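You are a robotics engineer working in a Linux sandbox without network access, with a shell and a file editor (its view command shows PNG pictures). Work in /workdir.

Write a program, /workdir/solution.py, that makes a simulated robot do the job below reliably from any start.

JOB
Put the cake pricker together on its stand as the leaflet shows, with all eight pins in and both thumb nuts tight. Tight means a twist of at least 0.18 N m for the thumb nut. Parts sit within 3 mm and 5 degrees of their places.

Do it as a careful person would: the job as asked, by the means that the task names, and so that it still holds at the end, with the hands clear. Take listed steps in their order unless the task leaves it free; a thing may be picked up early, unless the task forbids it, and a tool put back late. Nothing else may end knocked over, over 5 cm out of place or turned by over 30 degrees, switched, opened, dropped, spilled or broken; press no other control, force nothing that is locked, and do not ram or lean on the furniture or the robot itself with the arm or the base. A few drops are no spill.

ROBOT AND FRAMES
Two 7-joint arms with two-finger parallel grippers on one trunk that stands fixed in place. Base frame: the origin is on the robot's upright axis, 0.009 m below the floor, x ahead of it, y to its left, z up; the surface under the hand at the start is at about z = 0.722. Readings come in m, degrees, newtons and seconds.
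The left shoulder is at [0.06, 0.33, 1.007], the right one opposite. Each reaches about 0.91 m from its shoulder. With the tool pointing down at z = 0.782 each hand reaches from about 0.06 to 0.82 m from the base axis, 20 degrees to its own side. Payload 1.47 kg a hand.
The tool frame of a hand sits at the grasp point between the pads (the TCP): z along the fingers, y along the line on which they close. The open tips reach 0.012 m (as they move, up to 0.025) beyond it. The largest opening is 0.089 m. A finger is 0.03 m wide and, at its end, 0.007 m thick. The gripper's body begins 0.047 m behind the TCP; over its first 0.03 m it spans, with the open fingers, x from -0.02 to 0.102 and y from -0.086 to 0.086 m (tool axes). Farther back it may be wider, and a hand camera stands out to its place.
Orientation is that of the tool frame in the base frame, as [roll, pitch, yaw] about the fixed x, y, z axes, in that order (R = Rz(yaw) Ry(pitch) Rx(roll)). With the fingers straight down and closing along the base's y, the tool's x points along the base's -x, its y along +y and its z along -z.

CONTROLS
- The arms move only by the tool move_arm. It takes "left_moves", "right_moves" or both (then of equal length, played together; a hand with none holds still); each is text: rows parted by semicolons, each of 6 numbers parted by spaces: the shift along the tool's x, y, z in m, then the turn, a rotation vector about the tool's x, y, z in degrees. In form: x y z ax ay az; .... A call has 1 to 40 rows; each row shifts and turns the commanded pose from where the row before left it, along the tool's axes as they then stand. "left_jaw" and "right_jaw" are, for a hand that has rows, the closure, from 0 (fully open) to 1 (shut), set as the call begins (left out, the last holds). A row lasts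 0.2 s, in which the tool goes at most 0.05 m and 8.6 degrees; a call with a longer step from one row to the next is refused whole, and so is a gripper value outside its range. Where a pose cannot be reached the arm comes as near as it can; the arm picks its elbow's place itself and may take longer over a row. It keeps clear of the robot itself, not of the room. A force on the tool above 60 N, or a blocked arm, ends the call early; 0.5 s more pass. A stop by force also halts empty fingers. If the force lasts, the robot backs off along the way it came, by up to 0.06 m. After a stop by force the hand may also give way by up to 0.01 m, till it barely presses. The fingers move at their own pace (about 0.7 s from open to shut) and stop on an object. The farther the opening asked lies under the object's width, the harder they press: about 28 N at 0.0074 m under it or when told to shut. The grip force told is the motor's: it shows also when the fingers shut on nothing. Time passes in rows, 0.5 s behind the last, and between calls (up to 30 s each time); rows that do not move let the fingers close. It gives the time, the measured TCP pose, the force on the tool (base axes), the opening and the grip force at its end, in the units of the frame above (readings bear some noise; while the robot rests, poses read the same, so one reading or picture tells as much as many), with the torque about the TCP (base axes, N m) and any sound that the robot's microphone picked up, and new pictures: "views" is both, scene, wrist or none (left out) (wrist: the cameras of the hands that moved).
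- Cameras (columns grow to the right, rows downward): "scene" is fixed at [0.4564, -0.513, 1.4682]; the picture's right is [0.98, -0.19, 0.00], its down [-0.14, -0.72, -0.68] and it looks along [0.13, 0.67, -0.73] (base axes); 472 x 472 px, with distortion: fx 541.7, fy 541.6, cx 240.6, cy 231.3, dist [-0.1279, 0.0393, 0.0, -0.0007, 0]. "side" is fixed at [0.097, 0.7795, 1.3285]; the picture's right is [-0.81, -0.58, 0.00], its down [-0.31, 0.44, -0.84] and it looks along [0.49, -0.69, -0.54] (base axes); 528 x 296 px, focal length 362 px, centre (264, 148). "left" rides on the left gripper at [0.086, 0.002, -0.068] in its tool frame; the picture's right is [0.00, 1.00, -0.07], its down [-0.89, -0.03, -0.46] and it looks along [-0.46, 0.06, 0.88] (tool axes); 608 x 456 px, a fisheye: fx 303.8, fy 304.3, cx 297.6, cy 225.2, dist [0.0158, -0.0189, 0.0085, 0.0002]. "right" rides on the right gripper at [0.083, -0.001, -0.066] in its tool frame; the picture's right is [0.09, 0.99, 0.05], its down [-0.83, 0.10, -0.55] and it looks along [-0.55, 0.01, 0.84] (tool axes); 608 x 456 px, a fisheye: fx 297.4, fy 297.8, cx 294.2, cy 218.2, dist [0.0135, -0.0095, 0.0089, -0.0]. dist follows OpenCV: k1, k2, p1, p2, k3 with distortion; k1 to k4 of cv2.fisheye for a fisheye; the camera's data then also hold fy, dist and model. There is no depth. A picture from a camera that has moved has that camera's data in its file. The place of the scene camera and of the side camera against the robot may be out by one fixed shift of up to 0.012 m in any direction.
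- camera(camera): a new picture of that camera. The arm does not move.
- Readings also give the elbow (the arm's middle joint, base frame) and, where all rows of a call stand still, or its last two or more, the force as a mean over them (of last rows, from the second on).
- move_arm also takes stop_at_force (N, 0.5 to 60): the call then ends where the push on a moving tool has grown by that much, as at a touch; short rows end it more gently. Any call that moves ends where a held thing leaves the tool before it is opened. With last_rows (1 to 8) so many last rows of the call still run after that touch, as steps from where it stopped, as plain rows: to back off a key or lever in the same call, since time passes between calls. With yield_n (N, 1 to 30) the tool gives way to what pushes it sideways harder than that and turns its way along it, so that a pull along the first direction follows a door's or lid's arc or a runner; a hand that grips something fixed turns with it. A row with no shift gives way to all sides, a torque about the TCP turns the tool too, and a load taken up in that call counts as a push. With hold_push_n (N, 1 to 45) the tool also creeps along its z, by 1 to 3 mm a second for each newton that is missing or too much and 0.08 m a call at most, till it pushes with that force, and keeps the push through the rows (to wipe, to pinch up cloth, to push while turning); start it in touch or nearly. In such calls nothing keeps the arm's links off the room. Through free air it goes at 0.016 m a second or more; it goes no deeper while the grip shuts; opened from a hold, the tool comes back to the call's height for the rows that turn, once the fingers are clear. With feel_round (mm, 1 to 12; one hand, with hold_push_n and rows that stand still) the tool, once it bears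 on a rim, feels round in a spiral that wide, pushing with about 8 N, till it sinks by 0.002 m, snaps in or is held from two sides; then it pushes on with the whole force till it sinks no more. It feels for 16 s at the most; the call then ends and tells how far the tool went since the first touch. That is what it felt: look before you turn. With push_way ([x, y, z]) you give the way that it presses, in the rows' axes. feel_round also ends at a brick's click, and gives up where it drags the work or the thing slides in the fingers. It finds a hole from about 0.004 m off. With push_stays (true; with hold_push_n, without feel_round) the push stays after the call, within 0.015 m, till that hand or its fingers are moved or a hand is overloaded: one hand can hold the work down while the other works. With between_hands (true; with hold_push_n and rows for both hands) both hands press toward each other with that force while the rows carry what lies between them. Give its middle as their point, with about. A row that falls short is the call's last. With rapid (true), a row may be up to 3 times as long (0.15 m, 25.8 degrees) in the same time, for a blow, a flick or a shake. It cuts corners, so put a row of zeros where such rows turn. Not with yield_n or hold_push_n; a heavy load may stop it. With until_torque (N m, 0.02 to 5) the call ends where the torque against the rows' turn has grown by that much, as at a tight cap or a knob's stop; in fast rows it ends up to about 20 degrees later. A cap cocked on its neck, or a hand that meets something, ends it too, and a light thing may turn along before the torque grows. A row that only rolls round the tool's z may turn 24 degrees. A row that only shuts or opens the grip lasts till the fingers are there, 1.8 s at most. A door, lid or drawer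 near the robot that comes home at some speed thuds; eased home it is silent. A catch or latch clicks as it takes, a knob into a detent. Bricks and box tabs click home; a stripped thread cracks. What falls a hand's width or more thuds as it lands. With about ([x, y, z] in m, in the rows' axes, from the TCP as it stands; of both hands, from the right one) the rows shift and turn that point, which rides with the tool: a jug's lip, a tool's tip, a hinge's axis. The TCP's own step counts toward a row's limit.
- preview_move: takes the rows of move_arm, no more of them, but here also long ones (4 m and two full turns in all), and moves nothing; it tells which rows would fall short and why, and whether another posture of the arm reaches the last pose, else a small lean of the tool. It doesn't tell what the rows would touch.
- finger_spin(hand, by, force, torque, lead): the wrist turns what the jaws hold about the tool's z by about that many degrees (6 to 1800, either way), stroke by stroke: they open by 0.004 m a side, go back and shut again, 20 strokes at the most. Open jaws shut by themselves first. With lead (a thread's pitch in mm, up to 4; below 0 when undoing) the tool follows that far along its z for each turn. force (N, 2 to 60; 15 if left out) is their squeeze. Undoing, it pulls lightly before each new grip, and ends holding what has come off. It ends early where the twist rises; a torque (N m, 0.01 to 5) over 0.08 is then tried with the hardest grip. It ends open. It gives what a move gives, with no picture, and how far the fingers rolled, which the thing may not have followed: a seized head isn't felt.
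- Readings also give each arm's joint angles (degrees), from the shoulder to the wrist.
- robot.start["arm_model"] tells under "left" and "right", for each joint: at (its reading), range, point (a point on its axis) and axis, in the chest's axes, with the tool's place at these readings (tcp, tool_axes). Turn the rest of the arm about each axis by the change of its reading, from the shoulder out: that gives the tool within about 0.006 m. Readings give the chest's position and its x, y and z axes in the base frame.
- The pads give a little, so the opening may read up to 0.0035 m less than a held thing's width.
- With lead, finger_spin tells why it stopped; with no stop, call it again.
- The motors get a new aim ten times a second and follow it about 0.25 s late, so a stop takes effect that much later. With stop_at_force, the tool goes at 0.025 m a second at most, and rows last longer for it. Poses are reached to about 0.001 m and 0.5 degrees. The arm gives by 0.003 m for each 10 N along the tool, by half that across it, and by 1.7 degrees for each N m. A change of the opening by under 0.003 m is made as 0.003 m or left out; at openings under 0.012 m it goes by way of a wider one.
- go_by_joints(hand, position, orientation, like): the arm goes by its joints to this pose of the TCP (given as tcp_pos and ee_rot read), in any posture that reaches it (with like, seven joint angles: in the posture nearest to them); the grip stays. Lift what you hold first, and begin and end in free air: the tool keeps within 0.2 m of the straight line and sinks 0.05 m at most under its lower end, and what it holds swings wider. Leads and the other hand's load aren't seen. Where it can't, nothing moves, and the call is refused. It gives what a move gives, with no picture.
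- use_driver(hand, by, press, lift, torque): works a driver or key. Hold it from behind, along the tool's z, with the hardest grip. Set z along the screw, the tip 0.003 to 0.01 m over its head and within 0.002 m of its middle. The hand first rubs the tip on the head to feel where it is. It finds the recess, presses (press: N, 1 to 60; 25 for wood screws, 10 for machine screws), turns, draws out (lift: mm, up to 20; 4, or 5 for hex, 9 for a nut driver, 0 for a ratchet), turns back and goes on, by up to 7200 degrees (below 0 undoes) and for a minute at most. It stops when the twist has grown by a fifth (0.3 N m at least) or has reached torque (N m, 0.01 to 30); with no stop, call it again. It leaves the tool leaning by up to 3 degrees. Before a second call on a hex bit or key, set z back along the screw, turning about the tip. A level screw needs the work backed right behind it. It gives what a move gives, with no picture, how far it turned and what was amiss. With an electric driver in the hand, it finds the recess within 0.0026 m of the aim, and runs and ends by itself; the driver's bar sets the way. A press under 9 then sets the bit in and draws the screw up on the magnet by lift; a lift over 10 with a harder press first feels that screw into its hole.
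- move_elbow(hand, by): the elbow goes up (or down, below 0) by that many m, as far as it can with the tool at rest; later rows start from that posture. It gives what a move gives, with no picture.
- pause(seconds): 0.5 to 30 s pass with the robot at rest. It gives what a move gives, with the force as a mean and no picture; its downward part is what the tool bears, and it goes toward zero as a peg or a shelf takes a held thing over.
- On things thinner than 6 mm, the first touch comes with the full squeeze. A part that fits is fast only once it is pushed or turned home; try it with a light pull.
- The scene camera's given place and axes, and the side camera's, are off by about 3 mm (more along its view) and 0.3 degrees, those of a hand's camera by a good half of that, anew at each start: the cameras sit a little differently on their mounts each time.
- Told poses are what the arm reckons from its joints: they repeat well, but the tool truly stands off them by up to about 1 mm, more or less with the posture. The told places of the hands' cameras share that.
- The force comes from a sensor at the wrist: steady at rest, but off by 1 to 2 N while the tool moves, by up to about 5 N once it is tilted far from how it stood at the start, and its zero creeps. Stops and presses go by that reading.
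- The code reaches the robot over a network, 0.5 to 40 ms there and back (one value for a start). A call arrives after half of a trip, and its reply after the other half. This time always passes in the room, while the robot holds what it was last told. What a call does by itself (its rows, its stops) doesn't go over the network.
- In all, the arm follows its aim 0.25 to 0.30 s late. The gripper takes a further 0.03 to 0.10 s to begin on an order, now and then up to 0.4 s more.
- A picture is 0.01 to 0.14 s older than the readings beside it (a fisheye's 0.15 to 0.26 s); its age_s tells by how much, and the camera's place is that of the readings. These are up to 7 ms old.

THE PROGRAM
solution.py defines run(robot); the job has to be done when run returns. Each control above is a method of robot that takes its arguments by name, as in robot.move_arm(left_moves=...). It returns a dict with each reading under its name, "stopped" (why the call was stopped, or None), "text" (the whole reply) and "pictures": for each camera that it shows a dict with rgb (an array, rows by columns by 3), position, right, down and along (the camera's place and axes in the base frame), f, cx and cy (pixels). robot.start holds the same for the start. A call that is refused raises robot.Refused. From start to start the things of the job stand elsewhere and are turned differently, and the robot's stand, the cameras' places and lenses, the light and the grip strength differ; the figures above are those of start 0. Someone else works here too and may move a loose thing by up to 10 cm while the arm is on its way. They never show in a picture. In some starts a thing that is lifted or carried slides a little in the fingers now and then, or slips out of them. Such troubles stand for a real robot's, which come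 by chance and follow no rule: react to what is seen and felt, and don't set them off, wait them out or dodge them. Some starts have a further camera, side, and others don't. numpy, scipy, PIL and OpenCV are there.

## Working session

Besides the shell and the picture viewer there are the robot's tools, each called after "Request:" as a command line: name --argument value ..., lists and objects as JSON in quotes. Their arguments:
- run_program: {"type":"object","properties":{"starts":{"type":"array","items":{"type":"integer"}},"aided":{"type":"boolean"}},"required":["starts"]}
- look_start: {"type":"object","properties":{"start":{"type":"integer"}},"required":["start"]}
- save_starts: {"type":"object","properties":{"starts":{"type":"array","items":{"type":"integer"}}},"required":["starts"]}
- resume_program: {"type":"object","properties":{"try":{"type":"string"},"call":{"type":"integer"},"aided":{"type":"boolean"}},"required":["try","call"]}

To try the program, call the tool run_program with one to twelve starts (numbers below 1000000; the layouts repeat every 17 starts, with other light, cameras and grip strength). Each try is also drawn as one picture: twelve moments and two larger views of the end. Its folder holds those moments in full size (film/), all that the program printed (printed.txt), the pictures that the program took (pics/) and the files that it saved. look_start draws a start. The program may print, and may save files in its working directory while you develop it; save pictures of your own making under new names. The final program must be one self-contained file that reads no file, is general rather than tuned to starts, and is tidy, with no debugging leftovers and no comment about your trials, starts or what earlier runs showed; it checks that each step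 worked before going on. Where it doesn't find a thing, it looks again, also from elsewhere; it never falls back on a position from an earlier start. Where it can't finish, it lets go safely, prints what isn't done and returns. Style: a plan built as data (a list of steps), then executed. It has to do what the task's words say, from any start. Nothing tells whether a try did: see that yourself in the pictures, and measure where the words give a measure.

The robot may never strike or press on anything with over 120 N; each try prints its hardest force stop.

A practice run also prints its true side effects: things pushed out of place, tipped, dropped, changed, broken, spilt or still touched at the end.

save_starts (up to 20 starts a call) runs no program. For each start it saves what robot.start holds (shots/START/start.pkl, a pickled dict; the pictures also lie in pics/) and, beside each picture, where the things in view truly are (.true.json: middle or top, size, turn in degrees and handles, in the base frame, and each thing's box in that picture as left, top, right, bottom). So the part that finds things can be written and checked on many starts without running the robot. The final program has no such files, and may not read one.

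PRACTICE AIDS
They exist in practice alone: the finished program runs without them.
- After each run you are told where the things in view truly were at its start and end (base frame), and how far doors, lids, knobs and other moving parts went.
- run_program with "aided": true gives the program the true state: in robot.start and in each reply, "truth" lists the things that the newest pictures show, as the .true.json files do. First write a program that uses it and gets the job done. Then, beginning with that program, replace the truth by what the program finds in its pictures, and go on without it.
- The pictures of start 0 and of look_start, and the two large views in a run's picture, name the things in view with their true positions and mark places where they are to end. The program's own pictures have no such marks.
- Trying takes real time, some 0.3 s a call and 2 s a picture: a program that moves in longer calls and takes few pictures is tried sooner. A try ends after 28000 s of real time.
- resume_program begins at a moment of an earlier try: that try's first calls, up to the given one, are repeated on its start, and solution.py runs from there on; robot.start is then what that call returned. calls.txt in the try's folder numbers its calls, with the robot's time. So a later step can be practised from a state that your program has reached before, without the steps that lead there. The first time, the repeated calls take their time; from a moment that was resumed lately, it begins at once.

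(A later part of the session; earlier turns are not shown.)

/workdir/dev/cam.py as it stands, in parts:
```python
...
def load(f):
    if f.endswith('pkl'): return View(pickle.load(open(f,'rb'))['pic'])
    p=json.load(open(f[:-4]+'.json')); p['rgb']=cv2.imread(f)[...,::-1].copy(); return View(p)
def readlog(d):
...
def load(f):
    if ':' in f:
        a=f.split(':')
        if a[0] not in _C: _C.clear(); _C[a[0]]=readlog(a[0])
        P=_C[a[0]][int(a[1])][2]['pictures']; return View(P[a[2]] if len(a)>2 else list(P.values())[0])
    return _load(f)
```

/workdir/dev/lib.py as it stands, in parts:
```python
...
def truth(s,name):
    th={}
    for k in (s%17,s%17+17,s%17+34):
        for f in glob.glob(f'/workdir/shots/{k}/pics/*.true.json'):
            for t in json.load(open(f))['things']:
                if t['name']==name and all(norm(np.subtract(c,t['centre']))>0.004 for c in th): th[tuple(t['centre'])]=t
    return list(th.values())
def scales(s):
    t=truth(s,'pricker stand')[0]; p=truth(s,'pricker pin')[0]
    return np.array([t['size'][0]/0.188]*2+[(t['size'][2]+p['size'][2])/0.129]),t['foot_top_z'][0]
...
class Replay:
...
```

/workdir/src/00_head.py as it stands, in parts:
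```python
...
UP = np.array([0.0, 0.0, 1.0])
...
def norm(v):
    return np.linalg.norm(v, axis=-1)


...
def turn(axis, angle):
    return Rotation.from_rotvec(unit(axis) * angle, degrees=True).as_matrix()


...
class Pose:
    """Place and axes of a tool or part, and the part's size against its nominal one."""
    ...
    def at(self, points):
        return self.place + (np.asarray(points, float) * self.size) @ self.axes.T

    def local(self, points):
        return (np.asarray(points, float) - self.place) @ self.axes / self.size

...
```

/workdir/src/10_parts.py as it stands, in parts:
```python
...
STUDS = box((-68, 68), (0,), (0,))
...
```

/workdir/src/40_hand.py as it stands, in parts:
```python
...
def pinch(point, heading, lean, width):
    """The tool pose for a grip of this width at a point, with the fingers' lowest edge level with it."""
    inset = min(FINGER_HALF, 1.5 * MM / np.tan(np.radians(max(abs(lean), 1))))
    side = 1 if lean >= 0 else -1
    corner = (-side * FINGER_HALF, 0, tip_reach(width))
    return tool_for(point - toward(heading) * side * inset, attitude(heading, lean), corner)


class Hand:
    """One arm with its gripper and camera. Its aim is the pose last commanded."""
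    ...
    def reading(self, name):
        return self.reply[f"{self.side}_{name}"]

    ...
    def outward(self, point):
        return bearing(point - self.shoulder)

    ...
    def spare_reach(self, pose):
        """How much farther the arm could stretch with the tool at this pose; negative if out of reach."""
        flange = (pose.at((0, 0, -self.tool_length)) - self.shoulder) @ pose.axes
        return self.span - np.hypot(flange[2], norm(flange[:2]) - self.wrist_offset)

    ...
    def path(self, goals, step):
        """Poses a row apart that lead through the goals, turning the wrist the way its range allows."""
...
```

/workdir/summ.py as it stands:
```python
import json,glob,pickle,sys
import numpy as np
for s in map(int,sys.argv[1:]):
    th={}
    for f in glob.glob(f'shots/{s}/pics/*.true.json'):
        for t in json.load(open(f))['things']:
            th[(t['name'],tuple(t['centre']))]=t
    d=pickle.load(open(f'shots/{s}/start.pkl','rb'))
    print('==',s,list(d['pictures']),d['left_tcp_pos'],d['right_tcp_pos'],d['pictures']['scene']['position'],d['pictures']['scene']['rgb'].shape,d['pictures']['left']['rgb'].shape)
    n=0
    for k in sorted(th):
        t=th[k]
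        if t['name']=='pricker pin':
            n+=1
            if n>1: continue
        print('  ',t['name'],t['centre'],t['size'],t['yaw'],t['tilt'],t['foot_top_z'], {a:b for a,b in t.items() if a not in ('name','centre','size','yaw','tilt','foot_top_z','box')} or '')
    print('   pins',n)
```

```bash
cd /workdir && cat src/30_find.py src/40_hand.py
```

```text
# ---------------------------------------------------------------- finding the parts

def crossings(views, colour, least, most):
    """Points at which like patches of two or more views meet; least and most bound their radius."""
    marks = [(i, view.place, view.rays(px), spread) for i, view in enumerate(views)
             for px, spread in zip(*view.blobs(colour))]
    if len(marks) < 2:
        return []
    source, origin, ray, spread = (np.array(column) for column in zip(*marks))
    options = []
    for a, b in itertools.combinations(range(len(marks)), 2):
        cosine, base = ray[a] @ ray[b], origin[b] - origin[a]
        if source[a] == source[b] or cosine > 0.985:
            continue
        point = origin[a] + ray[a] * (base @ ray[a] - cosine * (base @ ray[b])) / (1 - cosine ** 2)
        depth = ((point - origin) * ray).sum(1)
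        miss = norm(origin + ray * depth[:, None] - point)
        agree = (miss < 1.5 * MM + 0.007 * depth) & (spread * depth > least) & (spread * depth < most)
        if agree[a] and agree[b]:
            options.append((miss[agree].mean() / (3 * MM) - agree.sum(), np.flatnonzero(agree)))
    points, used = [], set()
    for _, group in sorted(options, key=lambda option: option[0]):
        if used.isdisjoint(group):
            used.update(group)
            across = np.eye(3) - ray[group, :, None] * ray[group, None, :]
            points.append(np.linalg.solve(across.sum(0), np.einsum("nij,nj->i", across, origin[group])))
    return points


def match_pattern(points, pattern, stretch, limit):
    """The level pose of a flat pattern that covers most of the points, and how many it covers."""
    best, best_score = None, 0
    if len(points) < 4:
        return best, 0
    seen, model = points[:, 0] + 1j * points[:, 1], pattern[:, 0] + 1j * pattern[:, 1]
    for a, b in itertools.combinations(range(len(model)), 2):
        if abs(model[b] - model[a]) < np.abs(model).mean():
            continue
        factor = (seen[None] - seen[:, None]) / (model[b] - model[a])
        first, second = np.nonzero(np.abs(np.abs(factor) - 1) < stretch)
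        if not len(first):
            continue
        factor = factor[first, second]
        middle = seen[first] - factor * model[a]
        miss = np.abs((middle[:, None] + factor[:, None] * model)[..., None] - seen).min(2) / limit
        score = np.where(miss < 1, 1 - miss / len(model), 0).sum(1)
        k = score.argmax()
        if score[k] > best_score:
            place = (middle[k].real, middle[k].imag, points[:, 2].mean())
            best, best_score = Pose(place, turn(UP, np.degrees(np.angle(factor[k]))), [abs(factor[k])] * 3), score[k]
    return best, int(np.ceil(best_score))


def find_stand(views, table, size, free):
    """The empty stand, with its origin midway between the tops of its two cheeks."""
    best, best_share = None, 0.55
    for view in views:
        px, spread = view.blobs("teal", 60)
        places = view.on_plane(px, UP * (table + 0.57 * STAND_TOP * size[2]))
        radii = spread * norm(places - view.place)
        for a, b in itertools.combinations(places[(radii > 10 * MM) & (radii < 37 * MM)], 2):
            middle = (a + b) / 2 * FLAT + UP * (table + STAND_TOP * size[2])
            known = best is not None and best_share > 0.75 and norm(best.place - middle) < 0.02
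            if 0.135 < norm(a - b) < 0.2 and not known:
                guess = Pose(middle, turn(UP, bearing(a - b) % 180), size)
                pose, share = fit_outline(STAND, guess, views, free, 0.015)
                if share > best_share:
                    best, best_share = pose, share
    return best


def find_cover(views, height, size, free):
    """The cover, with its origin in the middle of its upper face."""
    best, best_share = None, 0.55
    for view in views:
        mask = cv2.morphologyEx(((view.teal > 0) & (view.free > 0)).astype(np.uint8), cv2.MORPH_OPEN, disc(3))
        contours = cv2.findContours(mask, cv2.RETR_EXTERNAL, cv2.CHAIN_APPROX_NONE)[0]
        patches = [view.on_plane(c[:, 0], UP * height)[:, :2] / MM for c in contours if cv2.contourArea(c) > 200]
        for a, b in itertools.combinations_with_replacement(patches, 2):
            middle, sides, angle = cv2.minAreaRect(np.vstack([a, b]).astype(np.float32))
            if 120 < max(sides) / size[0] < 185 and 42 < min(sides) / size[0] < 75:
                guess = Pose((*np.multiply(middle, MM), height), turn(UP, angle + 90 * (sides[0] < sides[1])), size)
                pose, share = fit_outline(COVER, guess, views, free)
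                if share > best_share:
                    best, best_share = pose, share
    return best


def plate_marks(view, place):
    """Pixels of what may be open holes of the white plate near a place, and of pin heads."""
    holes, ground = view.spots(4.4 * MM / view.pixel_size(place))
    pale = ground[:, 2] > 0.78 * ground.max(1, initial=0)
    pale &= ground[:, 0] > 0.78 * ground.max(1, initial=0)
    return holes[pale], view.blobs("red")[0]


def fit_plate(views, guess, free, doubt=4 * MM):
    """Fit the plate by its holes and by the heads of pins in them.

    Gives the pose (origin in the middle of the upper face), the open holes and the filled ones.
    """
    marks = [plate_marks(view, guess.place) for view in views]
    pose, x = guess, None
    for limit in (doubt, doubt, 2 * MM):
        sightings, states = [], (set(), set())
        for view, seen in zip(views, marks):
            for points, px, state in zip((PIN_HOLES, PIN_HOLES + UP * HEAD_HEIGHT / 2), seen, states):
                index, match = pair_up(view.project(pose.at(points)), px, limit / view.pixel_size(pose.place))
                sightings.append(point_sighting(view, points[index], px[match]))
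                state.update(index.tolist())
        if len(states[0] | states[1]) < 4:
            return guess, set(), set()
        pose, x = adjust(guess, sightings, free, 3.0 if x is None else 0.7, x)
    return pose, *states


def find_plate(views, height, size, free):
    best, best_count = None, 6
    for view in views:
        holes, heads = plate_marks(view, view.place * FLAT + UP * (1.2 * height - 0.2 * view.place[2]))
        points = np.vstack([view.on_plane(holes, UP * height), view.on_plane(heads, UP * (height + HEAD_HEIGHT / 2))])
        points = points[np.argsort(norm(points - view.place))[:70]] * FLAT + UP * height
        found, count = match_pattern(points, np.vstack([PIN_HOLES, DOWEL_HOLES]) * size, 0.17, 3 * MM)
        if count >= 7:
            place = view.place + (found.place - view.place) / found.size[0]
            pose, empty, filled = fit_plate(views, Pose(place, found.axes, size), free, 6 * MM)
            if len(empty | filled) + 0.1 * count > best_count + 1:
                best, best_count = pose, len(empty | filled) + 0.1 * count - 1
    return best


def find_nuts(views, table, size):
    """The thumb nuts that lie low, best first, each with its origin in the middle of its upper face."""
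    found = []
    for view in views:
        px, spread = view.blobs("dark", 60)
        places = view.on_plane(px, UP * (table + 13 * MM))
        radii = spread * norm(places - view.place) / size[0]
        for place in places[(radii > 9 * MM) & (radii < 19 * MM) & (norm(places - view.place) < 0.6)]:
            if all(norm((place - nut.place) * FLAT) > 15 * MM for _, nut in found):
                guess = Pose(place + UP * 6 * MM, None, size)
                pose, _ = fit_outline(NUT, guess, views, freedom(0.01, 0.006), 6 * MM)
                shares = sorted(fit_outline(NUT, pose, [v], freedom(0.5 * MM), 2 * MM)[1] for v in views)
                if shares[-1] > 0.75 and shares[-2:][0] > 0.5 and 8 * MM < pose.place[2] - table < 0.045:
                    found.append((sum(shares), pose))
    return [nut for _, nut in sorted(found, key=lambda item: -item[0])]


# ---------------------------------------------------------------- the hands

FULL_OPENING = 0.089
FINGER_HALF = 0.015
CAMERA_AT = np.array([0.085, 0.0, -0.067])


def attitude(heading, lean=0.0):
    """Tool axes with the camera side toward the heading and the fingers leaning that way from plumb."""
    return Rotation.from_euler("ZY", (heading, -lean), degrees=True).as_matrix() @ np.diag([1.0, -1.0, -1.0])


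def tool_heading(axes):
    return bearing(axes[:, 1]) + 90


def tool_for(point, axes, held_at):
    """The tool pose that brings a point given in tool axes to a point in the room."""
    return Pose(point - axes @ np.asarray(held_at, float), axes)


def pinch(point, heading, lean, width):
    """The tool pose for a grip of this width at a point, with the fingers' lowest edge level with it."""
    inset = min(FINGER_HALF, 1.5 * MM / np.tan(np.radians(max(abs(lean), 1))))
    side = 1 if lean >= 0 else -1
    corner = (-side * FINGER_HALF, 0, tip_reach(width))
    return tool_for(point - toward(heading) * side * inset, attitude(heading, lean), corner)


class Hand:
    """One arm with its gripper and camera. Its aim is the pose last commanded."""

    def __init__(self, robot, side):
        self.robot, self.side = robot, side
        self.sign = 1 if side == "left" else -1
        self.reply = robot.start
        self.aim = self.pose
        self.mount, self.gains = np.zeros(3), np.ones(3, np.float32)
        model = robot.start["arm_model"][side]
        joints = np.array(model["point"])
        self.shoulder = joints[0] + robot.start["chest position"]
        self.span = norm(joints[3] - joints[0]) + norm(joints[4] - joints[3])
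        self.wrist_offset = norm(joints[6] - joints[5])
        self.tool_length = norm(model["tcp"] - joints[6])

    def reading(self, name):
        return self.reply[f"{self.side}_{name}"]

    @property
    def pose(self):
        axes = Rotation.from_euler("xyz", self.reading("ee_rot"), degrees=True).as_matrix()
        return Pose(self.reading("tcp_pos"), axes)

    @property
    def width(self):
        return self.reading("width")

    def outward(self, point):
        return bearing(point - self.shoulder)

    def wrist_turn(self, pose):
        return wrap(tool_heading(pose.axes) - self.outward(pose.place))

    def spare_reach(self, pose):
        """How much farther the arm could stretch with the tool at this pose; negative if out of reach."""
        flange = (pose.at((0, 0, -self.tool_length)) - self.shoulder) @ pose.axes
        return self.span - np.hypot(flange[2], norm(flange[:2]) - self.wrist_offset)

    def within_reach(self, pose):
        """The pose, drawn toward the shoulder at its height if it is too far out."""
        for _ in range(5):
            pose = pose.shifted(toward(self.outward(pose.place)) * min(0, self.spare_reach(pose) - 0.5 * MM))
        return pose

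    def strain(self, pose):
        """A cost that grows as a pose nears the end of the arm's reach or of the wrist's range."""
        spare = self.spare_reach(pose) / MM
        return (max(0, 15 - spare) + 200 * max(0, 2 - spare)
                + 0.02 * abs(self.wrist_turn(pose)) + 2 * max(0, abs(self.wrist_turn(pose)) - 135))

    def call(self, control, **arguments):
        self.reply = getattr(self.robot, control)(**arguments)
        return self.reply

    def view(self):
        """The picture in the last reply."""
        return View(self.reply["pictures"][self.side], self.pose, self.width).corrected(self.mount, self.gains)

    def path(self, goals, step):
        """Poses a row apart that lead through the goals, turning the wrist the way its range allows."""
        poses, here = [], self.aim
        wrist = self.sign * self.reading("joint angles")[6]
        wrist += wrap(self.wrist_turn(here) - wrist)
        for goal in goals:
            swing = wrap(tool_heading(goal.axes) - tool_heading(here.axes))
            if abs(swing) > 20:
                swing = self.wrist_turn(goal) - wrist + self.outward(goal.place) - self.outward(here.place)
            wrist += swing - self.outward(goal.place) + self.outward(here.place)
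            rest = turn_vector((turn(UP, swing) @ here.axes).T @ goal.axes)
            count = max(1, int(np.ceil(max(norm(goal.place - here.place) / step, (abs(swing) + norm(rest)) / 8))))
            for t in np.arange(1, count + 1) / count:
                axes = turn(UP, swing * t) @ here.axes @ turn(rest, norm(rest) * t)
                poses.append(self.within_reach(Pose(here.place + t * (goal.place - here.place), axes)))
            here = goal
        return poses

    def play(self, poses, opening=None, look=False, **options):
        """Run through the poses, one a row; tells whether a touch or the like ended it early."""
        for first in range(0, len(poses), 40):
            rows = []
            for pose in poses[first:first + 40]:
                row = np.append(self.aim.local(pose.place), turn_vector(self.aim.axes.T @ pose.axes))
                rows.append(" ".join(f"{value:.6f}" for value in row))
                self.aim = pose
            arguments = {f"{self.side}_moves": "; ".join(rows), **options}
            if opening is not None:
                arguments[f"{self.side}_jaw"] = float(np.clip(1 - opening / FULL_OPENING, 0, 1))
            if look and first + 40 >= len(poses):
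                arguments["views"] = "wrist"
            if self.call("move_arm", **arguments)["stopped"]:
                self.aim = self.pose
                return True
        return False

    def move(self, *goals, step=0.04, opening=None, look=False):
        """Move through free air and come to rest."""
        poses = self.path(goals, step)
        poses += [poses[-1] if poses else self.aim] * (2 if look else 1)
        if self.play(poses, opening, look):
            raise Setback(f"the {self.side} hand was stopped: {self.reply['stopped']}")
        if norm(self.pose.place - self.aim.place) > 5 * MM:
            raise Setback(f"the {self.side} hand did not reach its pose")

    def look(self, *goals, step=0.04, opening=None):
        self.move(*goals, step=step, opening=opening, look=True)
        return self.view()

    def feel(self, goal, force, step=0.002):
        """Move gently toward a goal; tells whether something was touched on the way."""
        return self.play(self.path([goal], step), stop_at_force=force)

    def set_opening(self, opening):
        self.play([self.aim] * 3, opening)

    def raise_elbow(self):
        try:
            self.call("move_elbow", hand=self.side, by=0.3)
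        except self.robot.Refused:
            pass
```

```bash
cd /workdir && cat src/50_job.py dev/e5.py dev/shim.py dev/lib.py; cat dev/tr.sh dev/mont.py dev/crop.py dev/chk.py
```

```text
# ---------------------------------------------------------------- the job

# Places of the TCP (x, y) and leans from which the hands look over the table.
FIRST_LOOKS = (("right", 0.57, -0.32, 28), ("right", 0.62, -0.06, 32), ("left", 0.58, 0.48, 28), ("left", 0.62, 0.22, 32))


class Job:
    """What is known of the table and the parts, and the steps that act on them."""

    def __init__(self, robot):
        self.robot = robot
        self.hands = {side: Hand(robot, side) for side in ("left", "right")}
        self.table = np.mean([hand.pose.place[2] for hand in self.hands.values()]) - 0.3
        self.size = np.ones(3)
        self.stand = self.plate = self.cover = None
        self.pins, self.nuts = [], []

    # ---- getting about

    def rest_pose(self, hand):
        place = np.array([0.42, 0.5 * hand.sign, self.table + 0.28])
        return Pose(place, attitude(hand.outward(place)))

    def take_turn(self, hand):
        """Send the other hand to its resting place."""
        for other in self.hands.values():
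            if other is not hand and norm(other.aim.place - self.rest_pose(other).place) > 0.01:
                other.move(*self.route(other, self.rest_pose(other)))
                other.raise_elbow()

    def route(self, hand, goal, clear=0.19):
        """Poses that lead to a goal over everything that stands on the table."""
        here, level = hand.aim, self.table + clear
        if norm((goal.place - here.place) * FLAT) < 0.015 and norm(turn_vector(here.axes.T @ goal.axes)) < 12:
            return [goal]
        over = [pose.raised(level - pose.place[2]) for pose in (here, goal) if pose.place[2] < level - MM]
        return over + [goal]

    def vantage(self, hand, point, height):
        """A tool pose from which the camera looks straight down at a point."""
        options = []
        for lean, short in itertools.product((20, 30, 40, 50), (0, 0.04, 0.08, 0.12, 0.16)):
            heading = hand.outward(point)
            pose = tool_for(point + UP * height - toward(heading) * short, attitude(heading, lean), CAMERA_AT)
            off_centre = abs(np.degrees(np.arctan2(short, height)) + 20 - lean)
            options.append((hand.strain(pose) + 200 * short + 0.5 * off_centre, pose))
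        return min(options, key=lambda option: option[0])[1]

    def nearest_hand(self, point):
        return min(self.hands.values(), key=lambda hand: norm(hand.shoulder - point))

    # ---- finding the parts

    def survey(self):
        views = []
        for side, hand in self.hands.items():
            own = [hand.view()]
            for _, x, y, lean in (look for look in FIRST_LOOKS if look[0] == side):
                place = np.array([x, y, self.table + 0.27])
                own.append(hand.look(Pose(place, attitude(hand.outward(place) / 2, lean)), opening=FULL_OPENING))
            hand.mount, hand.gains = mount_error(own), colour_gains(own)
            views += [view.corrected(hand.mount, hand.gains) for view in own]
            if side == "left":
                self.take_turn(self.hands["right"])
        heads = np.array(crossings(views, "red", 4.3 * MM, 8.5 * MM))
        level = np.abs(heads[:, None, 2] - heads[None, :, 2]) < 4 * MM
        heads = heads[level[level.sum(1).argmax()]]
        self.table = np.median(heads[:, 2]) - 64 * MM
        unknown = freedom(0.02, 0.02, 0, 10, 0.1, 0.1)
        self.stand = find_stand(views, self.table, self.size, unknown)
        hand = self.hands["left"]
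        self.take_turn(hand)
        close = hand.look(*self.route(hand, self.vantage(hand, self.stand.place, 0.17)))
        self.stand, share = fit_outline(STAND, self.stand, views + [close], unknown, 5 * MM)
        self.size = self.stand.size
        self.table = self.stand.place[2] - STAND_TOP * self.size[2]
        self.plate = find_plate(views, self.table + 0.028, self.size, freedom(0.02, 0.01, 5, 10))
        self.cover = find_cover(views, self.table + 0.025, self.size, freedom(0.02, 0.01, 5, 10))
        self.pins = [Pose(head, None, self.size) for head in heads]
        self.nuts = find_nuts(views, self.table, self.size)


def show(n,p): print(n,np.round(p.place*1000,1),'yaw %.2f tilt %.2f'%(p.heading,p.tilt),'call',_LOG._n)
def run(robot):
    j=Job(robot); j.survey(); L=j.hands['left']; s,_,h=j.size; O=Pose([0,0,0]); loose=freedom(0.01,0.01,5,5)
    def best(part,goal,grips):
        opts=[]
        for g in grips:
            for G in (goal,goal.turned(turn(UP,180))):
                a,b=g.carried(O,part),g.carried(O,G)
                opts.append((L.strain(a)+L.strain(a.raised(0.08))+L.strain(b.raised(0.05))+0.3*(180-g.tilt),g,G))
        return min(opts,key=lambda o:o[0])[1:]
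    w=PLATE_WIDTH*s
    g,G=best(j.plate,j.stand.raised(8*MM*h),[pinch(-UP*6*MM*h,a,l,w) for a in(0,180) for l in(0,10,20,30)])
    v=L.look(*j.route(L,g.carried(O,j.plate).raised(0.06)),opening=w+0.014)
    P,e,f=fit_plate([v],j.plate,loose); show('plate',P); print(e)
    L.move(g.carried(O,P).raised(0.015)); print(L.feel(g.carried(O,P),4)); L.set_opening(0)
    held=P; at=L.pose
    X=G.turned(turn(UP,-90*np.sign(wrap(tool_heading(g.carried(O,G).axes)))))
    v=L.look(*j.route(L,g.carried(O,X).shifted([-0.04,0,0.06])))
    P,e,f=fit_plate([v],held.carried(at,L.pose),loose); show('exp',held.carried(at,L.pose)); show('held',P); print(e)
    v.hide(P.at(box((-94,94),(-30,30),(-8,0))))
    S,q=fit_outline(STAND,j.stand,[v],freedom(0.005,0.001,0,2),0.005); show('stand',S); show('stand0',j.stand); print(q)
    T=L.pose.carried(P,G.carried(j.stand,S))
    L.look(T.raised(0.025),T.raised(0.018)); print(L.feel(T.raised(-0.004),5),(L.pose.place-T.place)*1000)
    L.set_opening(w+0.014)
    v=L.look(*j.route(L,j.vantage(L,G.place,0.15)),opening=0.024)
    j.plate,e,f=fit_plate([v],G,loose); show('placed',j.plate); print(e)
    holes=sorted(j.plate.at(PIN_HOLES),key=lambda p:-p[0])
    pins=sorted(j.pins,key=lambda p:-p.place[1])
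    for k,(pin,hole) in enumerate(zip(pins,holes)):
        opts=[]
        for H in j.hands.values():
            for l in range(0,45,5):
                a=pinch(pin.place+UP*0.07,H.outward(pin.place),l,0.011); b=pinch(hole+UP*0.08,H.outward(hole),l,0.011)
                opts.append((H.strain(a)+H.strain(b)+l,H,l))
        _,H,l=min(opts,key=lambda o:o[0]); j.take_turn(H)
        a=lambda p:pinch(p.place-UP*(5*h-1.2)*MM,H.outward(p.place),l,0.011)
        v=H.look(*j.route(H,a(pin).raised(0.03).shifted(-0.01*toward(H.outward(pin.place)))),opening=0.024)
        p2,q=fit_outline(HEAD,pin,[v],freedom(0.005),0.004); print('pin',k,H.side,l,np.round((p2.place-pin.place)*1000,1),round(q,2),_LOG._n)
        H.move(a(p2).raised(0.014)); t=H.feel(a(p2),3); H.set_opening(0)
        b=pinch(hole+UP*1.2*MM,H.outward(hole),l,0.011)
        H.move(H.aim.raised(0.06),step=0.015)
        H.look(*j.route(H,pinch(j.plate.place+UP*0.06*h,H.outward(hole),l,0.011)))
        H.look(b.raised(0.054*h)); n=_LOG._n
        t2=H.feel(b.raised(0.004),3,0.003); print('   ',t,t2,np.round((H.pose.place-b.place)*1000,1),H.width,n)
        for d in (2,-2,4,-4):
            if t2 and H.pose.place[2]-b.place[2]>0.02:
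                c=b.shifted(d*MM*toward(H.outward(hole))); H.move(H.aim.raised(0.003),c.raised(0.052*h)); t2=H.feel(c.raised(0.004),3,0.003); print('   peck',d,t2,np.round((H.pose.place-b.place)*1000,1))
        H.set_opening(0.018); H.move(H.aim.raised(0.04))
    j.take_turn(L)
    v=L.look(*j.route(L,j.vantage(L,G.place,0.15)),opening=0.05)
    j.plate,e,f=fit_plate([v],j.plate,freedom(0.01,0,0,5)); show('filled',j.plate); print(e,f)
    g,G=best(j.cover,j.plate.raised(15*MM*h),[pinch(UP*15*MM*h,a,l,0.034) for a in(90,-90) for l in(0,10,20,30)])
    v=L.look(*j.route(L,g.carried(O,j.cover).raised(0.06)),opening=0.06)
    P,q=fit_outline(COVER,j.cover,[v],loose); show('cover',P); print(q)
    L.move(g.carried(O,P).raised(0.035)); print(L.feel(g.carried(O,P),4,0.004)); L.set_opening(0)
    held=P; at=L.pose
    v=L.look(*j.route(L,g.carried(O,G).shifted([-0.06,0,0.03])))
    P,q=fit_outline(COVER,held.carried(at,L.pose),[v],loose,0.005); show('exp',held.carried(at,L.pose)); show('held',P); print(q)
    T=L.pose.carried(P,G)
    L.look(T.raised(0.025),T.raised(0.018)); print(L.feel(T.raised(-0.004),5),(L.pose.place-T.place)*1000)
    L.set_opening(0.05)
    v=L.look(*j.route(L,j.vantage(L,G.place,0.15)),opening=0.04)
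    j.cover,q=fit_outline(COVER,G,[v],loose,0.005); show('cover on',j.cover); print(q)
    print(j.size,j.table,[n.place for n in j.nuts])


import pickle as _pickle
_run = run


class _Log:
    def __init__(self, robot):
        self._r, self.start, self.Refused, self._n = robot, robot.start, robot.Refused, 0
        self._f = open('log.pkl', 'wb')
        self._t = open('trace.txt', 'w')
        self._keep('start', {}, robot.start)

    def _keep(self, name, args, reply):
        slim = dict(reply)
        slim['pictures'] = {}
        for c, p in (reply.get('pictures') or {}).items():
            slim['pictures'][c] = dict(p, rgb=cv2.imencode('.png', np.ascontiguousarray(p['rgb']))[1])
        _pickle.dump((name, args, slim), self._f)
        self._f.flush()
        h = args.get('hand') or ('left' if 'left_moves' in args else 'right')
        brief = {k: (v.count(';') + 1 if k.endswith('_moves') else round(v, 3) if isinstance(v, float) else v) for k, v in args.items()}
        extra = [l for l in reply.get('text', '').split('\n') if not l.startswith(('left_', 'right_', 't:', 'chest')) and 'joints allow' not in l]
        print(self._n, name, brief, reply.get('t'), *[reply.get(h + k) for k in ('_tcp_pos', '_ee_rot', '_contact_force', '_wrist_torque', '_width', '_gripper_force')],
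              [round(a) for a in reply.get(h + '_joint angles', [])], reply.get('stopped') or '', extra or '', file=self._t, flush=True)

    def __getattr__(self, name):
        def call(**args):
            self._n += 1
            try:
                reply = getattr(self._r, name)(**args)
            except self._r.Refused as e:
                self._keep(name, args, {'text': 'REFUSED ' + str(e), 'refused': True})
                raise
            self._keep(name, args, reply)
            return reply
        return call


def run(robot):
    global _LOG
    _LOG = _Log(robot)
    _run(_LOG)
import sys,glob,pickle,json,time
sys.path.insert(0,'/workdir/dev')
from cam import readlog
exec(compile(''.join(open(f).read() for f in sorted(glob.glob('/workdir/src/*.py'))),'/workdir/solution.py','exec'))
np.set_printoptions(precision=2,suppress=True,linewidth=170)
def rawview(r,h): return View(r['pictures'][h],Pose(r[h+'_tcp_pos'],Rotation.from_euler('xyz',r[h+'_ee_rot'],degrees=True).as_matrix()),r[h+'_width'])
class Run:
    def __init__(s,name):
        s.L=readlog(name); s.cal={}
        for h in('left','right'):
            vs=[rawview(r,h) for _,_,r in s.L if h in r['pictures'] and r.get(h+'_width',0)>0.088][:4]
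            if vs: s.cal[h]=(mount_error(vs),colour_gains(vs))
    def view(s,i,h=None):
        r=s.L[i][2]; h=h or [c for c in r['pictures'] if c in s.cal][0]
        v=rawview(r,h); v.place=v.place+v.tool.axes@s.cal[h][0]; v.rgb=v.rgb*s.cal[h][1]; return v
def truth(s,name):
    th={}
    for k in (s%17,s%17+17,s%17+34):
        for f in glob.glob(f'/workdir/shots/{k}/pics/*.true.json'):
            for t in json.load(open(f))['things']:
                if t['name']==name and all(norm(np.subtract(c,t['centre']))>0.004 for c in th): th[tuple(t['centre'])]=t
    return list(th.values())
def scales(s):
    t=truth(s,'pricker stand')[0]; p=truth(s,'pricker pin')[0]
    return np.array([t['size'][0]/0.188]*2+[(t['size'][2]+p['size'][2])/0.129]),t['foot_top_z'][0]
def draw(v,items=(),K=2):
    im=cv2.resize(np.clip(v.rgb[...,::-1],0,255).astype(np.uint8),None,fx=K,fy=K,interpolation=cv2.INTER_CUBIC)
    for px,c in items:
        for p in np.atleast_2d(px): cv2.circle(im,tuple(int(a) for a in (p+.5)*K),1,c,-1)
    return im
class Done(BaseException): pass
class Replay:
    class Refused(Exception): pass
    def __init__(s,name,upto=10**9): s.L=readlog(name); s.start=s.L[0][2]; s.n=0; s.upto=min(upto,len(s.L)-1)
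    def __getattr__(s,name):
        def call(**a):
            if s.n>=s.upto: raise Done()
            s.n+=1; n,args,r=s.L[s.n]
            if n!=name or set(a)!=set(args): print('diverged at',s.n,name,list(a),n,list(args)); raise Done()
            if r.get('refused'): raise s.Refused(r['text'])
            return r
        return call
#!/bin/bash
# run-dir-glob  from to
sed -n "$(($2+1)),$(($3+1))p" runs/$1*/trace.txt | sed -e "s/move_arm //; s/'//g; s/_moves//; s/, /,/g; s/: /:/g; s/stopped in row \([0-9]*\) ([a-z ]*):the force on the tool changed by as much as was asked; the commanded pose now lies on the rows line,as far along as the tool got/TOUCH\1/g; s/,views:wrist/,V/; s/stop_at_force/saf/" | cut -c1-${4:-260}
import sys,cv2,numpy as np
from cam import load
out=sys.argv[1]; cols=int(sys.argv[2]); sc=float(sys.argv[3]); ims=[]
for f in sys.argv[4:]:
    im=cv2.imread(f) if f.endswith('png') else load(f).rgb[...,::-1].copy()
    im=cv2.resize(im,None,fx=sc,fy=sc,interpolation=cv2.INTER_CUBIC if sc>1 else cv2.INTER_AREA)
    cv2.putText(im,f[-24:],(3,12),0,0.42,(0,255,255),1)
    ims.append(im)
h=max(i.shape[0] for i in ims); w=max(i.shape[1] for i in ims)
M=np.zeros((h*((len(ims)+cols-1)//cols),w*cols,3),np.uint8)
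for k,i in enumerate(ims): M[k//cols*h:k//cols*h+i.shape[0],k%cols*w:k%cols*w+i.shape[1]]=i
cv2.imwrite(out,M)
import sys,cv2,numpy as np
sys.path.insert(0,'dev')
from cam import load
# out cols size  file,x,y,half ...
out=sys.argv[1]; cols=int(sys.argv[2]); S=int(sys.argv[3]); ims=[]
for a in sys.argv[4:]:
    f,x,y,h=a.split(','); x,y,h=int(x),int(y),int(h)
    im=cv2.copyMakeBorder(load(f).rgb[...,::-1].copy(),h,h,h,h,0)[y:y+2*h,x:x+2*h]
    im=cv2.resize(im,(S,S),interpolation=cv2.INTER_CUBIC)
    k=S/(2*h); st=10 if h<=40 else 20 if h<100 else 50
    for t in range((x-h)//st*st+st,x+h,st): cv2.line(im,(int((t-x+h+.5)*k),0),(int((t-x+h+.5)*k),6),(0,255,255)); cv2.putText(im,str(t),(int((t-x+h)*k)-8,17),0,0.35,(0,255,255))
    for t in range((y-h)//st*st+st,y+h,st): cv2.line(im,(0,int((t-y+h+.5)*k)),(6,int((t-y+h+.5)*k)),(0,255,255)); cv2.putText(im,str(t),(8,int((t-y+h+.5)*k)+3),0,0.35,(0,255,255))
    ims.append(im)
M=np.zeros((S*((len(ims)+cols-1)//cols),S*cols,3),np.uint8)
for k,i in enumerate(ims): M[k//cols*S:k//cols*S+S,k%cols*S:k%cols*S+S]=i
cv2.imwrite(out,M)
from lib import *
for name in sys.argv[1:]:
    s=int(name.split('_')[1]); size,z0=scales(s); t0=time.time()
    j=Job(Replay(name))
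    try: j.survey()
    except (Done,Setback) as e: print(name,'FAIL',e); continue
    def e(p,n,dz):
        if p is None: return None
        t=min(truth(s,n),key=lambda t:norm(p.place-t['centre'])); d=(p.place-[*t['centre'][:2],t['foot_top_z'][0]+dz*size[2]])*1000
        return ','.join('%.1f'%v for v in d)+('' if 'nut' in n else ' y%.1f t%.1f'%(wrap(p.heading-t['yaw'],180),p.tilt-t['tilt']))
    P=np.array([[*t['centre'][:2],t['foot_top_z'][1]-0.005] for t in truth(s,'pricker pin')])
    print(name,'size',np.round(j.size[1:]/size[1:]*100,1),'tab %.1f'%((j.table-z0)*1000),'| st',e(j.stand,'pricker stand',0.058),'| pl',e(j.plate,'pin plate',0.008),'| cv',e(j.cover,'pricker cover',0.005),'| pins',len(j.pins),'%.1f'%max(norm(P-p.place).min()*1000 for p in j.pins),'| nuts',[e(n,'thumb nut',0.015) for n in j.nuts],'%.0fs'%(time.time()-t0))
```

```bash
cd /workdir && dev/tr.sh 009 20 29 520; cat runs/009*/printed.txt | tail -20
```

```text
20 {left:2} 63.2 [0.6083,-0.0703,0.8178] [179.9,-0.1,-36.3] [0.2,0.1,0.2] [-0.02,0.03,0.0] 0.0244 0.1 [40,52,-6,65,5,63,-3]  
21 {left:8,saf:3} 65.3 [0.6085,-0.0704,0.8038] [179.9,-0.1,-36.3] [0.1,-0.1,0.2] [0.02,0.01,0.0] 0.0244 0.1 [40,53,-6,66,5,62,-3]  
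22 {left:3,left_jaw:1.0} 66.9 [0.6085,-0.0704,0.8037] [179.9,-0.1,-36.3] [0.1,-0.1,0.0] [0.01,0.0,0.0] 0.0108 27.7 [40,53,-6,66,5,62,-3]  
23 {left:6} 68.6 [0.6084,-0.0702,0.864] [179.9,-0.1,-36.3] [0.0,0.0,-0.2] [-0.01,-0.01,0.0] 0.0108 28.0 [39,49,-6,62,5,69,-2]  
24 {left:12,V} 71.6 [0.6636,0.1367,0.8693] [180.0,0.1,-13.4] [0.0,0.1,0.0] [-0.01,0.0,0.0] 0.0108 27.3 [28,38,-14,81,9,63,-1]  
25 {left:4,V} 73.0 [0.6819,0.1804,0.8641] [180.0,0.1,-13.4] [0.2,-0.1,0.2] [0.01,0.02,0.0] 0.0108 28.3 [23,40,-14,79,10,63,-5]  
26 {left:16,saf:3} 76.7 [0.6822,0.1803,0.8178] [180.0,0.1,-13.4] [0.0,-0.2,0.1] [0.03,-0.01,0.01] 0.0108 27.7 [23,43,-13,81,10,57,-6]  
27 {left:3,left_jaw:0.798} 78.1 [0.6821,0.1803,0.8177] [180.0,0.1,-13.4] [-0.1,0.1,0.2] [-0.01,-0.02,0.01] 0.0176 0.1 [23,43,-13,81,10,57,-6]  
28 {left:3} 79.2 [0.6814,0.1809,0.8581] [180.0,0.1,-13.4] [0.1,-0.1,0.1] [0.01,0.01,0.0] 0.0176 0.1 [23,40,-13,79,10,62,-5]  
29 {left:13,left_jaw:0.73,V} 82.4 [0.6497,-0.058,0.9149] [179.9,0.0,-33.4] [0.1,0.2,0.0] [-0.02,0.01,0.0] 0.0237 0.0 [34,64,-5,27,4,89,-1]  [left hand out of reach,approached as far as the arm can:row 9 (row 9:the arm is stretched; short by 0.013 m and 1.0 degrees)]
placed [663.4 136.3 786.8] yaw -91.86 tilt 3.83 call 18
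{0, 1, 2, 3, 4, 5, 6, 7}
pin 0 left 0 [-0.7  0.9  0. ] 1.0 19
    False False [0.7 0.2 5.3] 0.0108 25
Traceback (most recent call last):
  File "solution.py", line 924, in run
    _run(_LOG)
    ~~~~^^^^^^
  File "solution.py", line 854, in run
    v=H.look(*j.route(H,a(pin).raised(0.03).shifted(-0.01*toward(H.outward(pin.place)))),opening=0.024)
  File "solution.py", line 719, in look
    self.move(*goals, step=step, opening=opening, look=True)
    ~~~~~~~~~^^^^^^^^^^^^^^^^^^^^^^^^^^^^^^^^^^^^^^^^^^^^^^^
  File "solution.py", line 716, in move
    raise Setback(f"the {self.side} hand did not reach its pose")
<run_path>.Setback: the left hand did not reach its pose
```

View /workdir/start0/pics/000_scene.png

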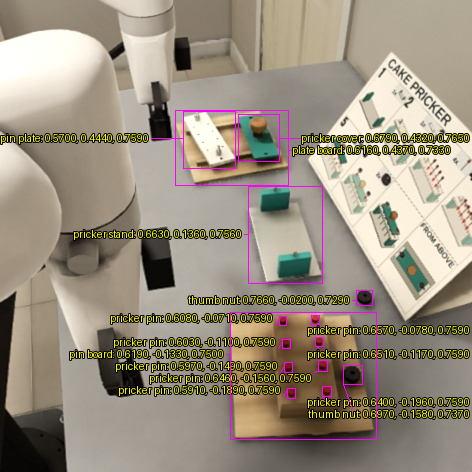

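```bash
cd /workdir && cat > /tmp/a.py <<'E'
import sys; sys.path.insert(0,'/workdir/dev')
from lib import *
import os
for name in sorted(glob.glob('/workdir/runs/*/log.pkl')):
    d=os.path.basename(os.path.dirname(name)); n=str(int(d[:3]))+'_'+d.split('start')[1]
    try: L=readlog(n)
    except Exception as e: print(n,e); continue
    R=Replay(n); H={s:Hand(R,s) for s in('left','right')}
    for i,(c,a,r) in enumerate(L):
        if r.get('refused'): continue
        for s,h in H.items():
            h.reply=r
            if s+'_moves' in a and (h.spare_reach(h.pose)<0.02 or 'out of reach' in r['text']):
                t=[l for l in r['text'].split('\n') if 'out of reach' in l]
                print(n,i,s,'spare %.1f'%(h.spare_reach(h.pose)*1000),np.round(h.reading('joint angles')),a[s+'_moves'].count(';')+1,t[0][55:] if t else '')
print(H['left'].span,H['left'].wrist_offset,H['left'].tool_length,H['left'].shoulder)
m=R.start['arm_model']['left']
for k in m: print(k,np.array(m[k]))
print(L[29][1]); print(L[29][2]['text'])
E
python3 /tmp/a.py
```

```text
8_0 31 left spare 62.5 [35. 67. -9. 22.  8. 91. -2.] 13 n: row 9 (row 9: the arm is stretched; short by 0.013 m and 1.0 degrees)
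9_0 29 left spare 63.1 [34. 64. -5. 27.  4. 89. -1.] 13 n: row 9 (row 9: the arm is stretched; short by 0.013 m and 1.0 degrees)
0.6487176446063985 0.12324305254252671 0.14980000000000002 [0.06 0.33 1.01]
at [  80.67  -18.56  -57.9   123.81  -17.01   67.24 -149.15]
range [[-175.  175.]
 [-116.  118.]
 [-175.  175.]
 [  -3.  181.]
 [-175.  175.]
 [ -95.  178.]
 [-175.  175.]]
point [[0.06 0.33 0.  ]
 [0.06 0.33 0.  ]
 [0.04 0.42 0.28]
 [0.09 0.4  0.29]
 [0.4  0.25 0.22]
 [0.4  0.25 0.22]
 [0.47 0.21 0.13]]
axis [[ 0.    0.   -1.  ]
 [ 0.99  0.16  0.  ]
 [ 0.05 -0.31 -0.95]
 [ 0.39  0.88 -0.27]
 [-0.79  0.47  0.39]
 [ 0.51  0.86  0.  ]
 [ 0.   -0.    1.  ]]
slides [False False False False False False False]
tcp [ 0.47  0.21 -0.02]
tool_axes [[-1.  0.  0.]
 [ 0.  1.  0.]
 [ 0.  0. -1.]]
{'left_moves': '0.000000 0.000000 -0.028549 0.000000 0.000000 0.000000; 0.000000 0.000000 -0.028549 0.000000 0.000000 0.000000; 0.003933 0.036131 0.000000 0.000000 0.000000 2.966521; 0.005798 0.035879 0.000000 0.000000 0.000000 2.966521; 0.007647 0.035531 0.000000 0.000000 0.000000 2.966521; 0.009476 0.035087 0.000000 0.000000 0.000000 2.966521; 0.011279 0.034550 0.000000 0.000000 0.000000 2.966521; 0.013052 0.033920 0.000000 0.000000 0.000000 2.966521; 0.014790 0.033199 0.000000 0.000000 0.000000 2.966521; 0.000000 0.000000 0.039421 0.000000 0.000000 0.000000; 0.000000 0.000000 0.039421 0.000000 0.000000 0.000000; 0.000000 0.000000 0.000000 0.000000 0.000000 0.000000; 0.000000 0.000000 0.000000 0.000000 0.000000 0.000000', 'left_jaw': 0.7303370786516854, 'views': 'wrist'}
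t: 82.4
left_tcp_pos: [0.6497, -0.058, 0.9149]
left_ee_rot: [179.9, 0.0, -33.4]
left_contact_force: [0.1, 0.2, 0.0]
left_wrist_torque: [-0.02, 0.01, 0.0]
left_width: 0.0237
left_gripper_force: 0.0
left_joint angles: [34.5, 63.8, -4.8, 27.1, 4.4, 89.1, -1.1]
left_elbow: [0.298, 0.1721, 1.089]
left hand out of reach, approached as far as the arm can: row 9 (row 9: the arm is stretched; short by 0.013 m and 1.0 degrees)
right_tcp_pos: [0.4198, -0.4996, 0.9983]
right_ee_rot: [-179.9, -0.2, -25.4]
right_contact_force: [0.6, 0.2, -0.2]
right_wrist_torque: [-0.05, 0.12, -0.01]
right_width: 0.0888
right_gripper_force: 0.1
right_joint angles: [2.3, -16.7, -24.9, 127.3, -7.4, 67.9, 6.5]
right_elbow: [0.0219, -0.3539, 1.301]
left joints allow a turn about the tool's z of: [180.0, -180.0]
chest position: [-0.0001, 0.0001, 1.0069]
chest axes: [[1.0, 0.0, 0.0], [0.0, 1.0, 0.0], [0.0, 0.0, 1.0]]
```

```bash
cd /workdir && python3 - <<'E'
import re
p='src/40_hand.py'; s=open(p).read()
old=s[s.index("        self.span = "):s.index("    def reading")]
new='''        self.span = norm(joints[3] - joints[0]) + norm(joints[4] - joints[3])
        wrist, along = model["tcp"] - joints[5], np.array(model["axis"][6])
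        self.wrist_offset, self.tool_length = norm(np.cross(wrist, along)), abs(wrist @ along)

'''
s=s.replace(old,new); open(p,'w').write(s)
E
sed -i 's/^for k in m: print(k,np.array(m\[k\]))/np.set_printoptions(precision=4); print(np.array(m["point"])); print(np.array(m["axis"]))/; /^print(L\[29\]/d; s/<0.02 or/<0.012 or/' /tmp/a.py; python3 /tmp/a.py; python3 summ.py 2>/dev/null | head -5
```

```text
8_0 31 left spare -0.4 [35. 67. -9. 22.  8. 91. -2.] 13 n: row 9 (row 9: the arm is stretched; short by 0.013 m and 1.0 degrees)
9_0 29 left spare -0.0 [34. 64. -5. 27.  4. 89. -1.] 13 n: row 9 (row 9: the arm is stretched; short by 0.013 m and 1.0 degrees)
0.6487176446063985 0.07603802093435102 0.24679609 [0.06 0.33 1.01]
[[0.06   0.33   0.    ]
 [0.06   0.33   0.    ]
 [0.0449 0.422  0.2778]
 [0.0931 0.4031 0.2866]
 [0.4003 0.2457 0.2224]
 [0.4003 0.2457 0.2224]
 [0.4655 0.2066 0.1254]]
[[ 0.      0.     -1.    ]
 [ 0.9868  0.1622  0.    ]
 [ 0.0516 -0.3141 -0.948 ]
 [ 0.3941  0.8786 -0.2696]
 [-0.7912  0.4736  0.387 ]
 [ 0.5136  0.858   0.0001]
 [ 0.     -0.0001  1.    ]]
```

```bash
cd /workdir && cat > /tmp/b.py <<'E'
import sys; sys.path.insert(0,'/workdir/dev')
from lib import *
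R=Replay('9_0'); H={s:Hand(R,s) for s in('left','right')}
for s in range(17):
    size,z0=scales(s); t=truth(s,'pricker stand')[0]
    S=Pose([*t['centre'][:2],z0+0.058*size[2]],turn(UP,t['yaw']),size)
    sp=lambda p,l=0:[round(h.spare_reach(pinch(p,h.outward(p),l,0.026))*1000) for h in H.values()]
    out=[s,'z%.2f'%z0,'plate',sp(S.place+UP*0.02)[0],'studs',[max(sp(p+UP*0.045)) for p in S.at(STUDS)]]
    lf=[x for n in ('leaflet','pricker leaflet','instruction leaflet') for x in truth(s,n)]
    for n in truth(s,'thumb nut'):
        c=np.array(n['centre']); l=next((l for l in range(0,90,5) if max(sp(c+UP*0.03,l))>8),99)
        out+=['| lean',l,'st',np.round(S.local(c)[:2]*1000).astype(int)]
        if lf: out+=['lf',np.round(Pose(lf[0]['centre'],turn(UP,lf[0]['yaw'])).local(c)[:2]*1000).astype(int)]
    print(*out)
print(lf[:1]); print({t['name'] for f in glob.glob('shots/0/pics/*.true.json') for t in json.load(open(f))['things']})
E
python3 /tmp/b.py
```

```text
0 z0.72 plate 88 studs [99, 63] | lean 15 st [154 110] | lean 0 st [296  45]
1 z0.70 plate 122 studs [129, 104] | lean 0 st [310 130] lf [ 305 -166] | lean 0 st [207  78] lf [ 194 -187]
2 z0.68 plate 165 studs [177, 142] | lean 0 st [79 95] | lean 0 st [487  27]
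3 z0.79 plate 71 studs [70, 52] | lean 35 st [404 257] | lean 5 st [214  69]
4 z0.79 plate 86 studs [98, 54] | lean 20 st [ 97 122] | lean 20 st [228 106]
5 z0.70 plate 136 studs [143, 117] | lean 10 st [409  55] | lean 40 st [212 223]
6 z0.78 plate 78 studs [105, 49] | lean 15 st [ 28 134] | lean 0 st [453 -32]
7 z0.71 plate 146 studs [161, 118] | lean 0 st [386 -38] lf [ 396 -303] | lean 5 st [101 120] lf [ 124 -139]
8 z0.76 plate 119 studs [134, 87] | lean 0 st [-46  95] | lean 40 st [359 247]
9 z0.79 plate 35 studs [23, 29] | lean 0 st [397 223] | lean 0 st [ 258 -174]
10 z0.71 plate 104 studs [105, 90] | lean 0 st [-76  94] | lean 0 st [261  72]
11 z0.70 plate 11 studs [27, 10] | lean 0 st [410 -41] | lean 0 st [ 388 -112]
12 z0.70 plate 127 studs [152, 91] | lean 0 st [363 -46] | lean 0 st [ 231 -234]
13 z0.70 plate 97 studs [96, 86] | lean 0 st [543  76] | lean 0 st [ 362 -175]
14 z0.81 plate 93 studs [98, 66] | lean 15 st [213 112] | lean 20 st [110 135]
15 z0.71 plate 19 studs [25, 8] | lean 0 st [371 -34] | lean 0 st [234 -78]
16 z0.78 plate 97 studs [99, 77] | lean 10 st [ 67 122] | lean 25 st [228 287]
[]
{'pricker stand', 'plate board', 'pricker pin', 'pin board', 'thumb nut', 'pin plate', 'pricker cover'}
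```

```bash
cd /workdir && dev/tr.sh 007_start5 0 9 120; python3 dev/mont.py /tmp/m.png 3 0.62 7_5:2 7_5:3 7_5:4 7_4:2 7_4:4 7_8:4 && echo ok
```

```text
0 start {} 0.0 [0.4544,-0.0892,0.9797] [180.0,0.0,180.0] [0.0,0.0,0.0] [0.0,0.0,0.0] 0.0888 0.1 [28,-2,3,117,0,65,-149] 
1 {left:30,left_jaw:0.0,V} 6.6 [0.5802,0.4805,0.9778] [179.8,-28.0,8.3] [-0.2,0.0,-0.1] [0.0,-0.04,0.02] 0.0888 0.0 [49,
2 {left:9,left_jaw:0.0,V} 9.0 [0.6199,0.2199,0.9781] [-180.0,-31.9,-5.2] [-0.2,-0.1,-0.2] [0.0,-0.04,0.02] 0.0888 0.1 [5
3 {left:10} 11.9 [0.4199,0.5005,0.9884] [179.9,0.1,25.2] [0.1,-0.2,0.1] [0.03,0.0,0.0] 0.0888 0.1 [38,-27,-55,127,-23,71
4 move_elbow {hand:left,by:0.3} 13.1 [0.4199,0.4995,0.9881] [-180.0,0.0,25.1] [0.3,-0.4,0.1] [0.06,0.05,0.0] 0.0888 0.0 
5 {right:28,right_jaw:0.0,V} 19.2 [0.5696,-0.3198,0.9775] [179.9,-28.0,0.6] [-0.1,0.2,0.2] [0.01,0.01,-0.03] 0.0888 0.0 
6 {right:9,right_jaw:0.0,V} 21.6 [0.6197,-0.0595,0.978] [179.9,-32.3,13.0] [0.0,0.1,0.2] [0.02,0.0,-0.02] 0.0888 0.1 [14
7 {right:14} 26.4 [0.4189,-0.5004,0.9778] [-179.9,0.1,-25.4] [0.0,0.0,0.0] [-0.01,-0.01,0.0] 0.0888 0.0 [-10,-14,-14,130
8 move_elbow {hand:right,by:0.3} 27.3 [0.4191,-0.5,0.9778] [-180.0,0.1,-25.4] [0.0,0.1,0.0] [0.0,0.01,0.0] 0.0888 0.0 [-
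9 {left:11,V} 30.0 [0.5903,0.3012,0.8359] [-179.7,-20.0,-3.2] [-0.1,-0.2,0.2] [0.03,-0.01,0.02] 0.0888 0.0 [28,14,-23,13Traceback (most recent call last):
  File "/workdir/dev/mont.py", line 5, in <module>
    im=cv2.imread(f) if f.endswith('png') else load(f).rgb[...,::-1].copy()
                                               ~~~~^^^
  File "/workdir/dev/cam.py", line 42, in load
    P=_C[a[0]][int(a[1])][2]['pictures']; return View(P[a[2]] if len(a)>2 else list(P.values())[0])
                                                                               ~~~~~~~~~~~~~~~~^^^
IndexError: list index out of range
```

```bash
cd /workdir && python3 dev/mont.py /tmp/m.png 3 0.75 7_5:2 7_5:6 7_4:2 7_4:6 7_8:2 7_10:2 && echo ok
```

```text
ok
```

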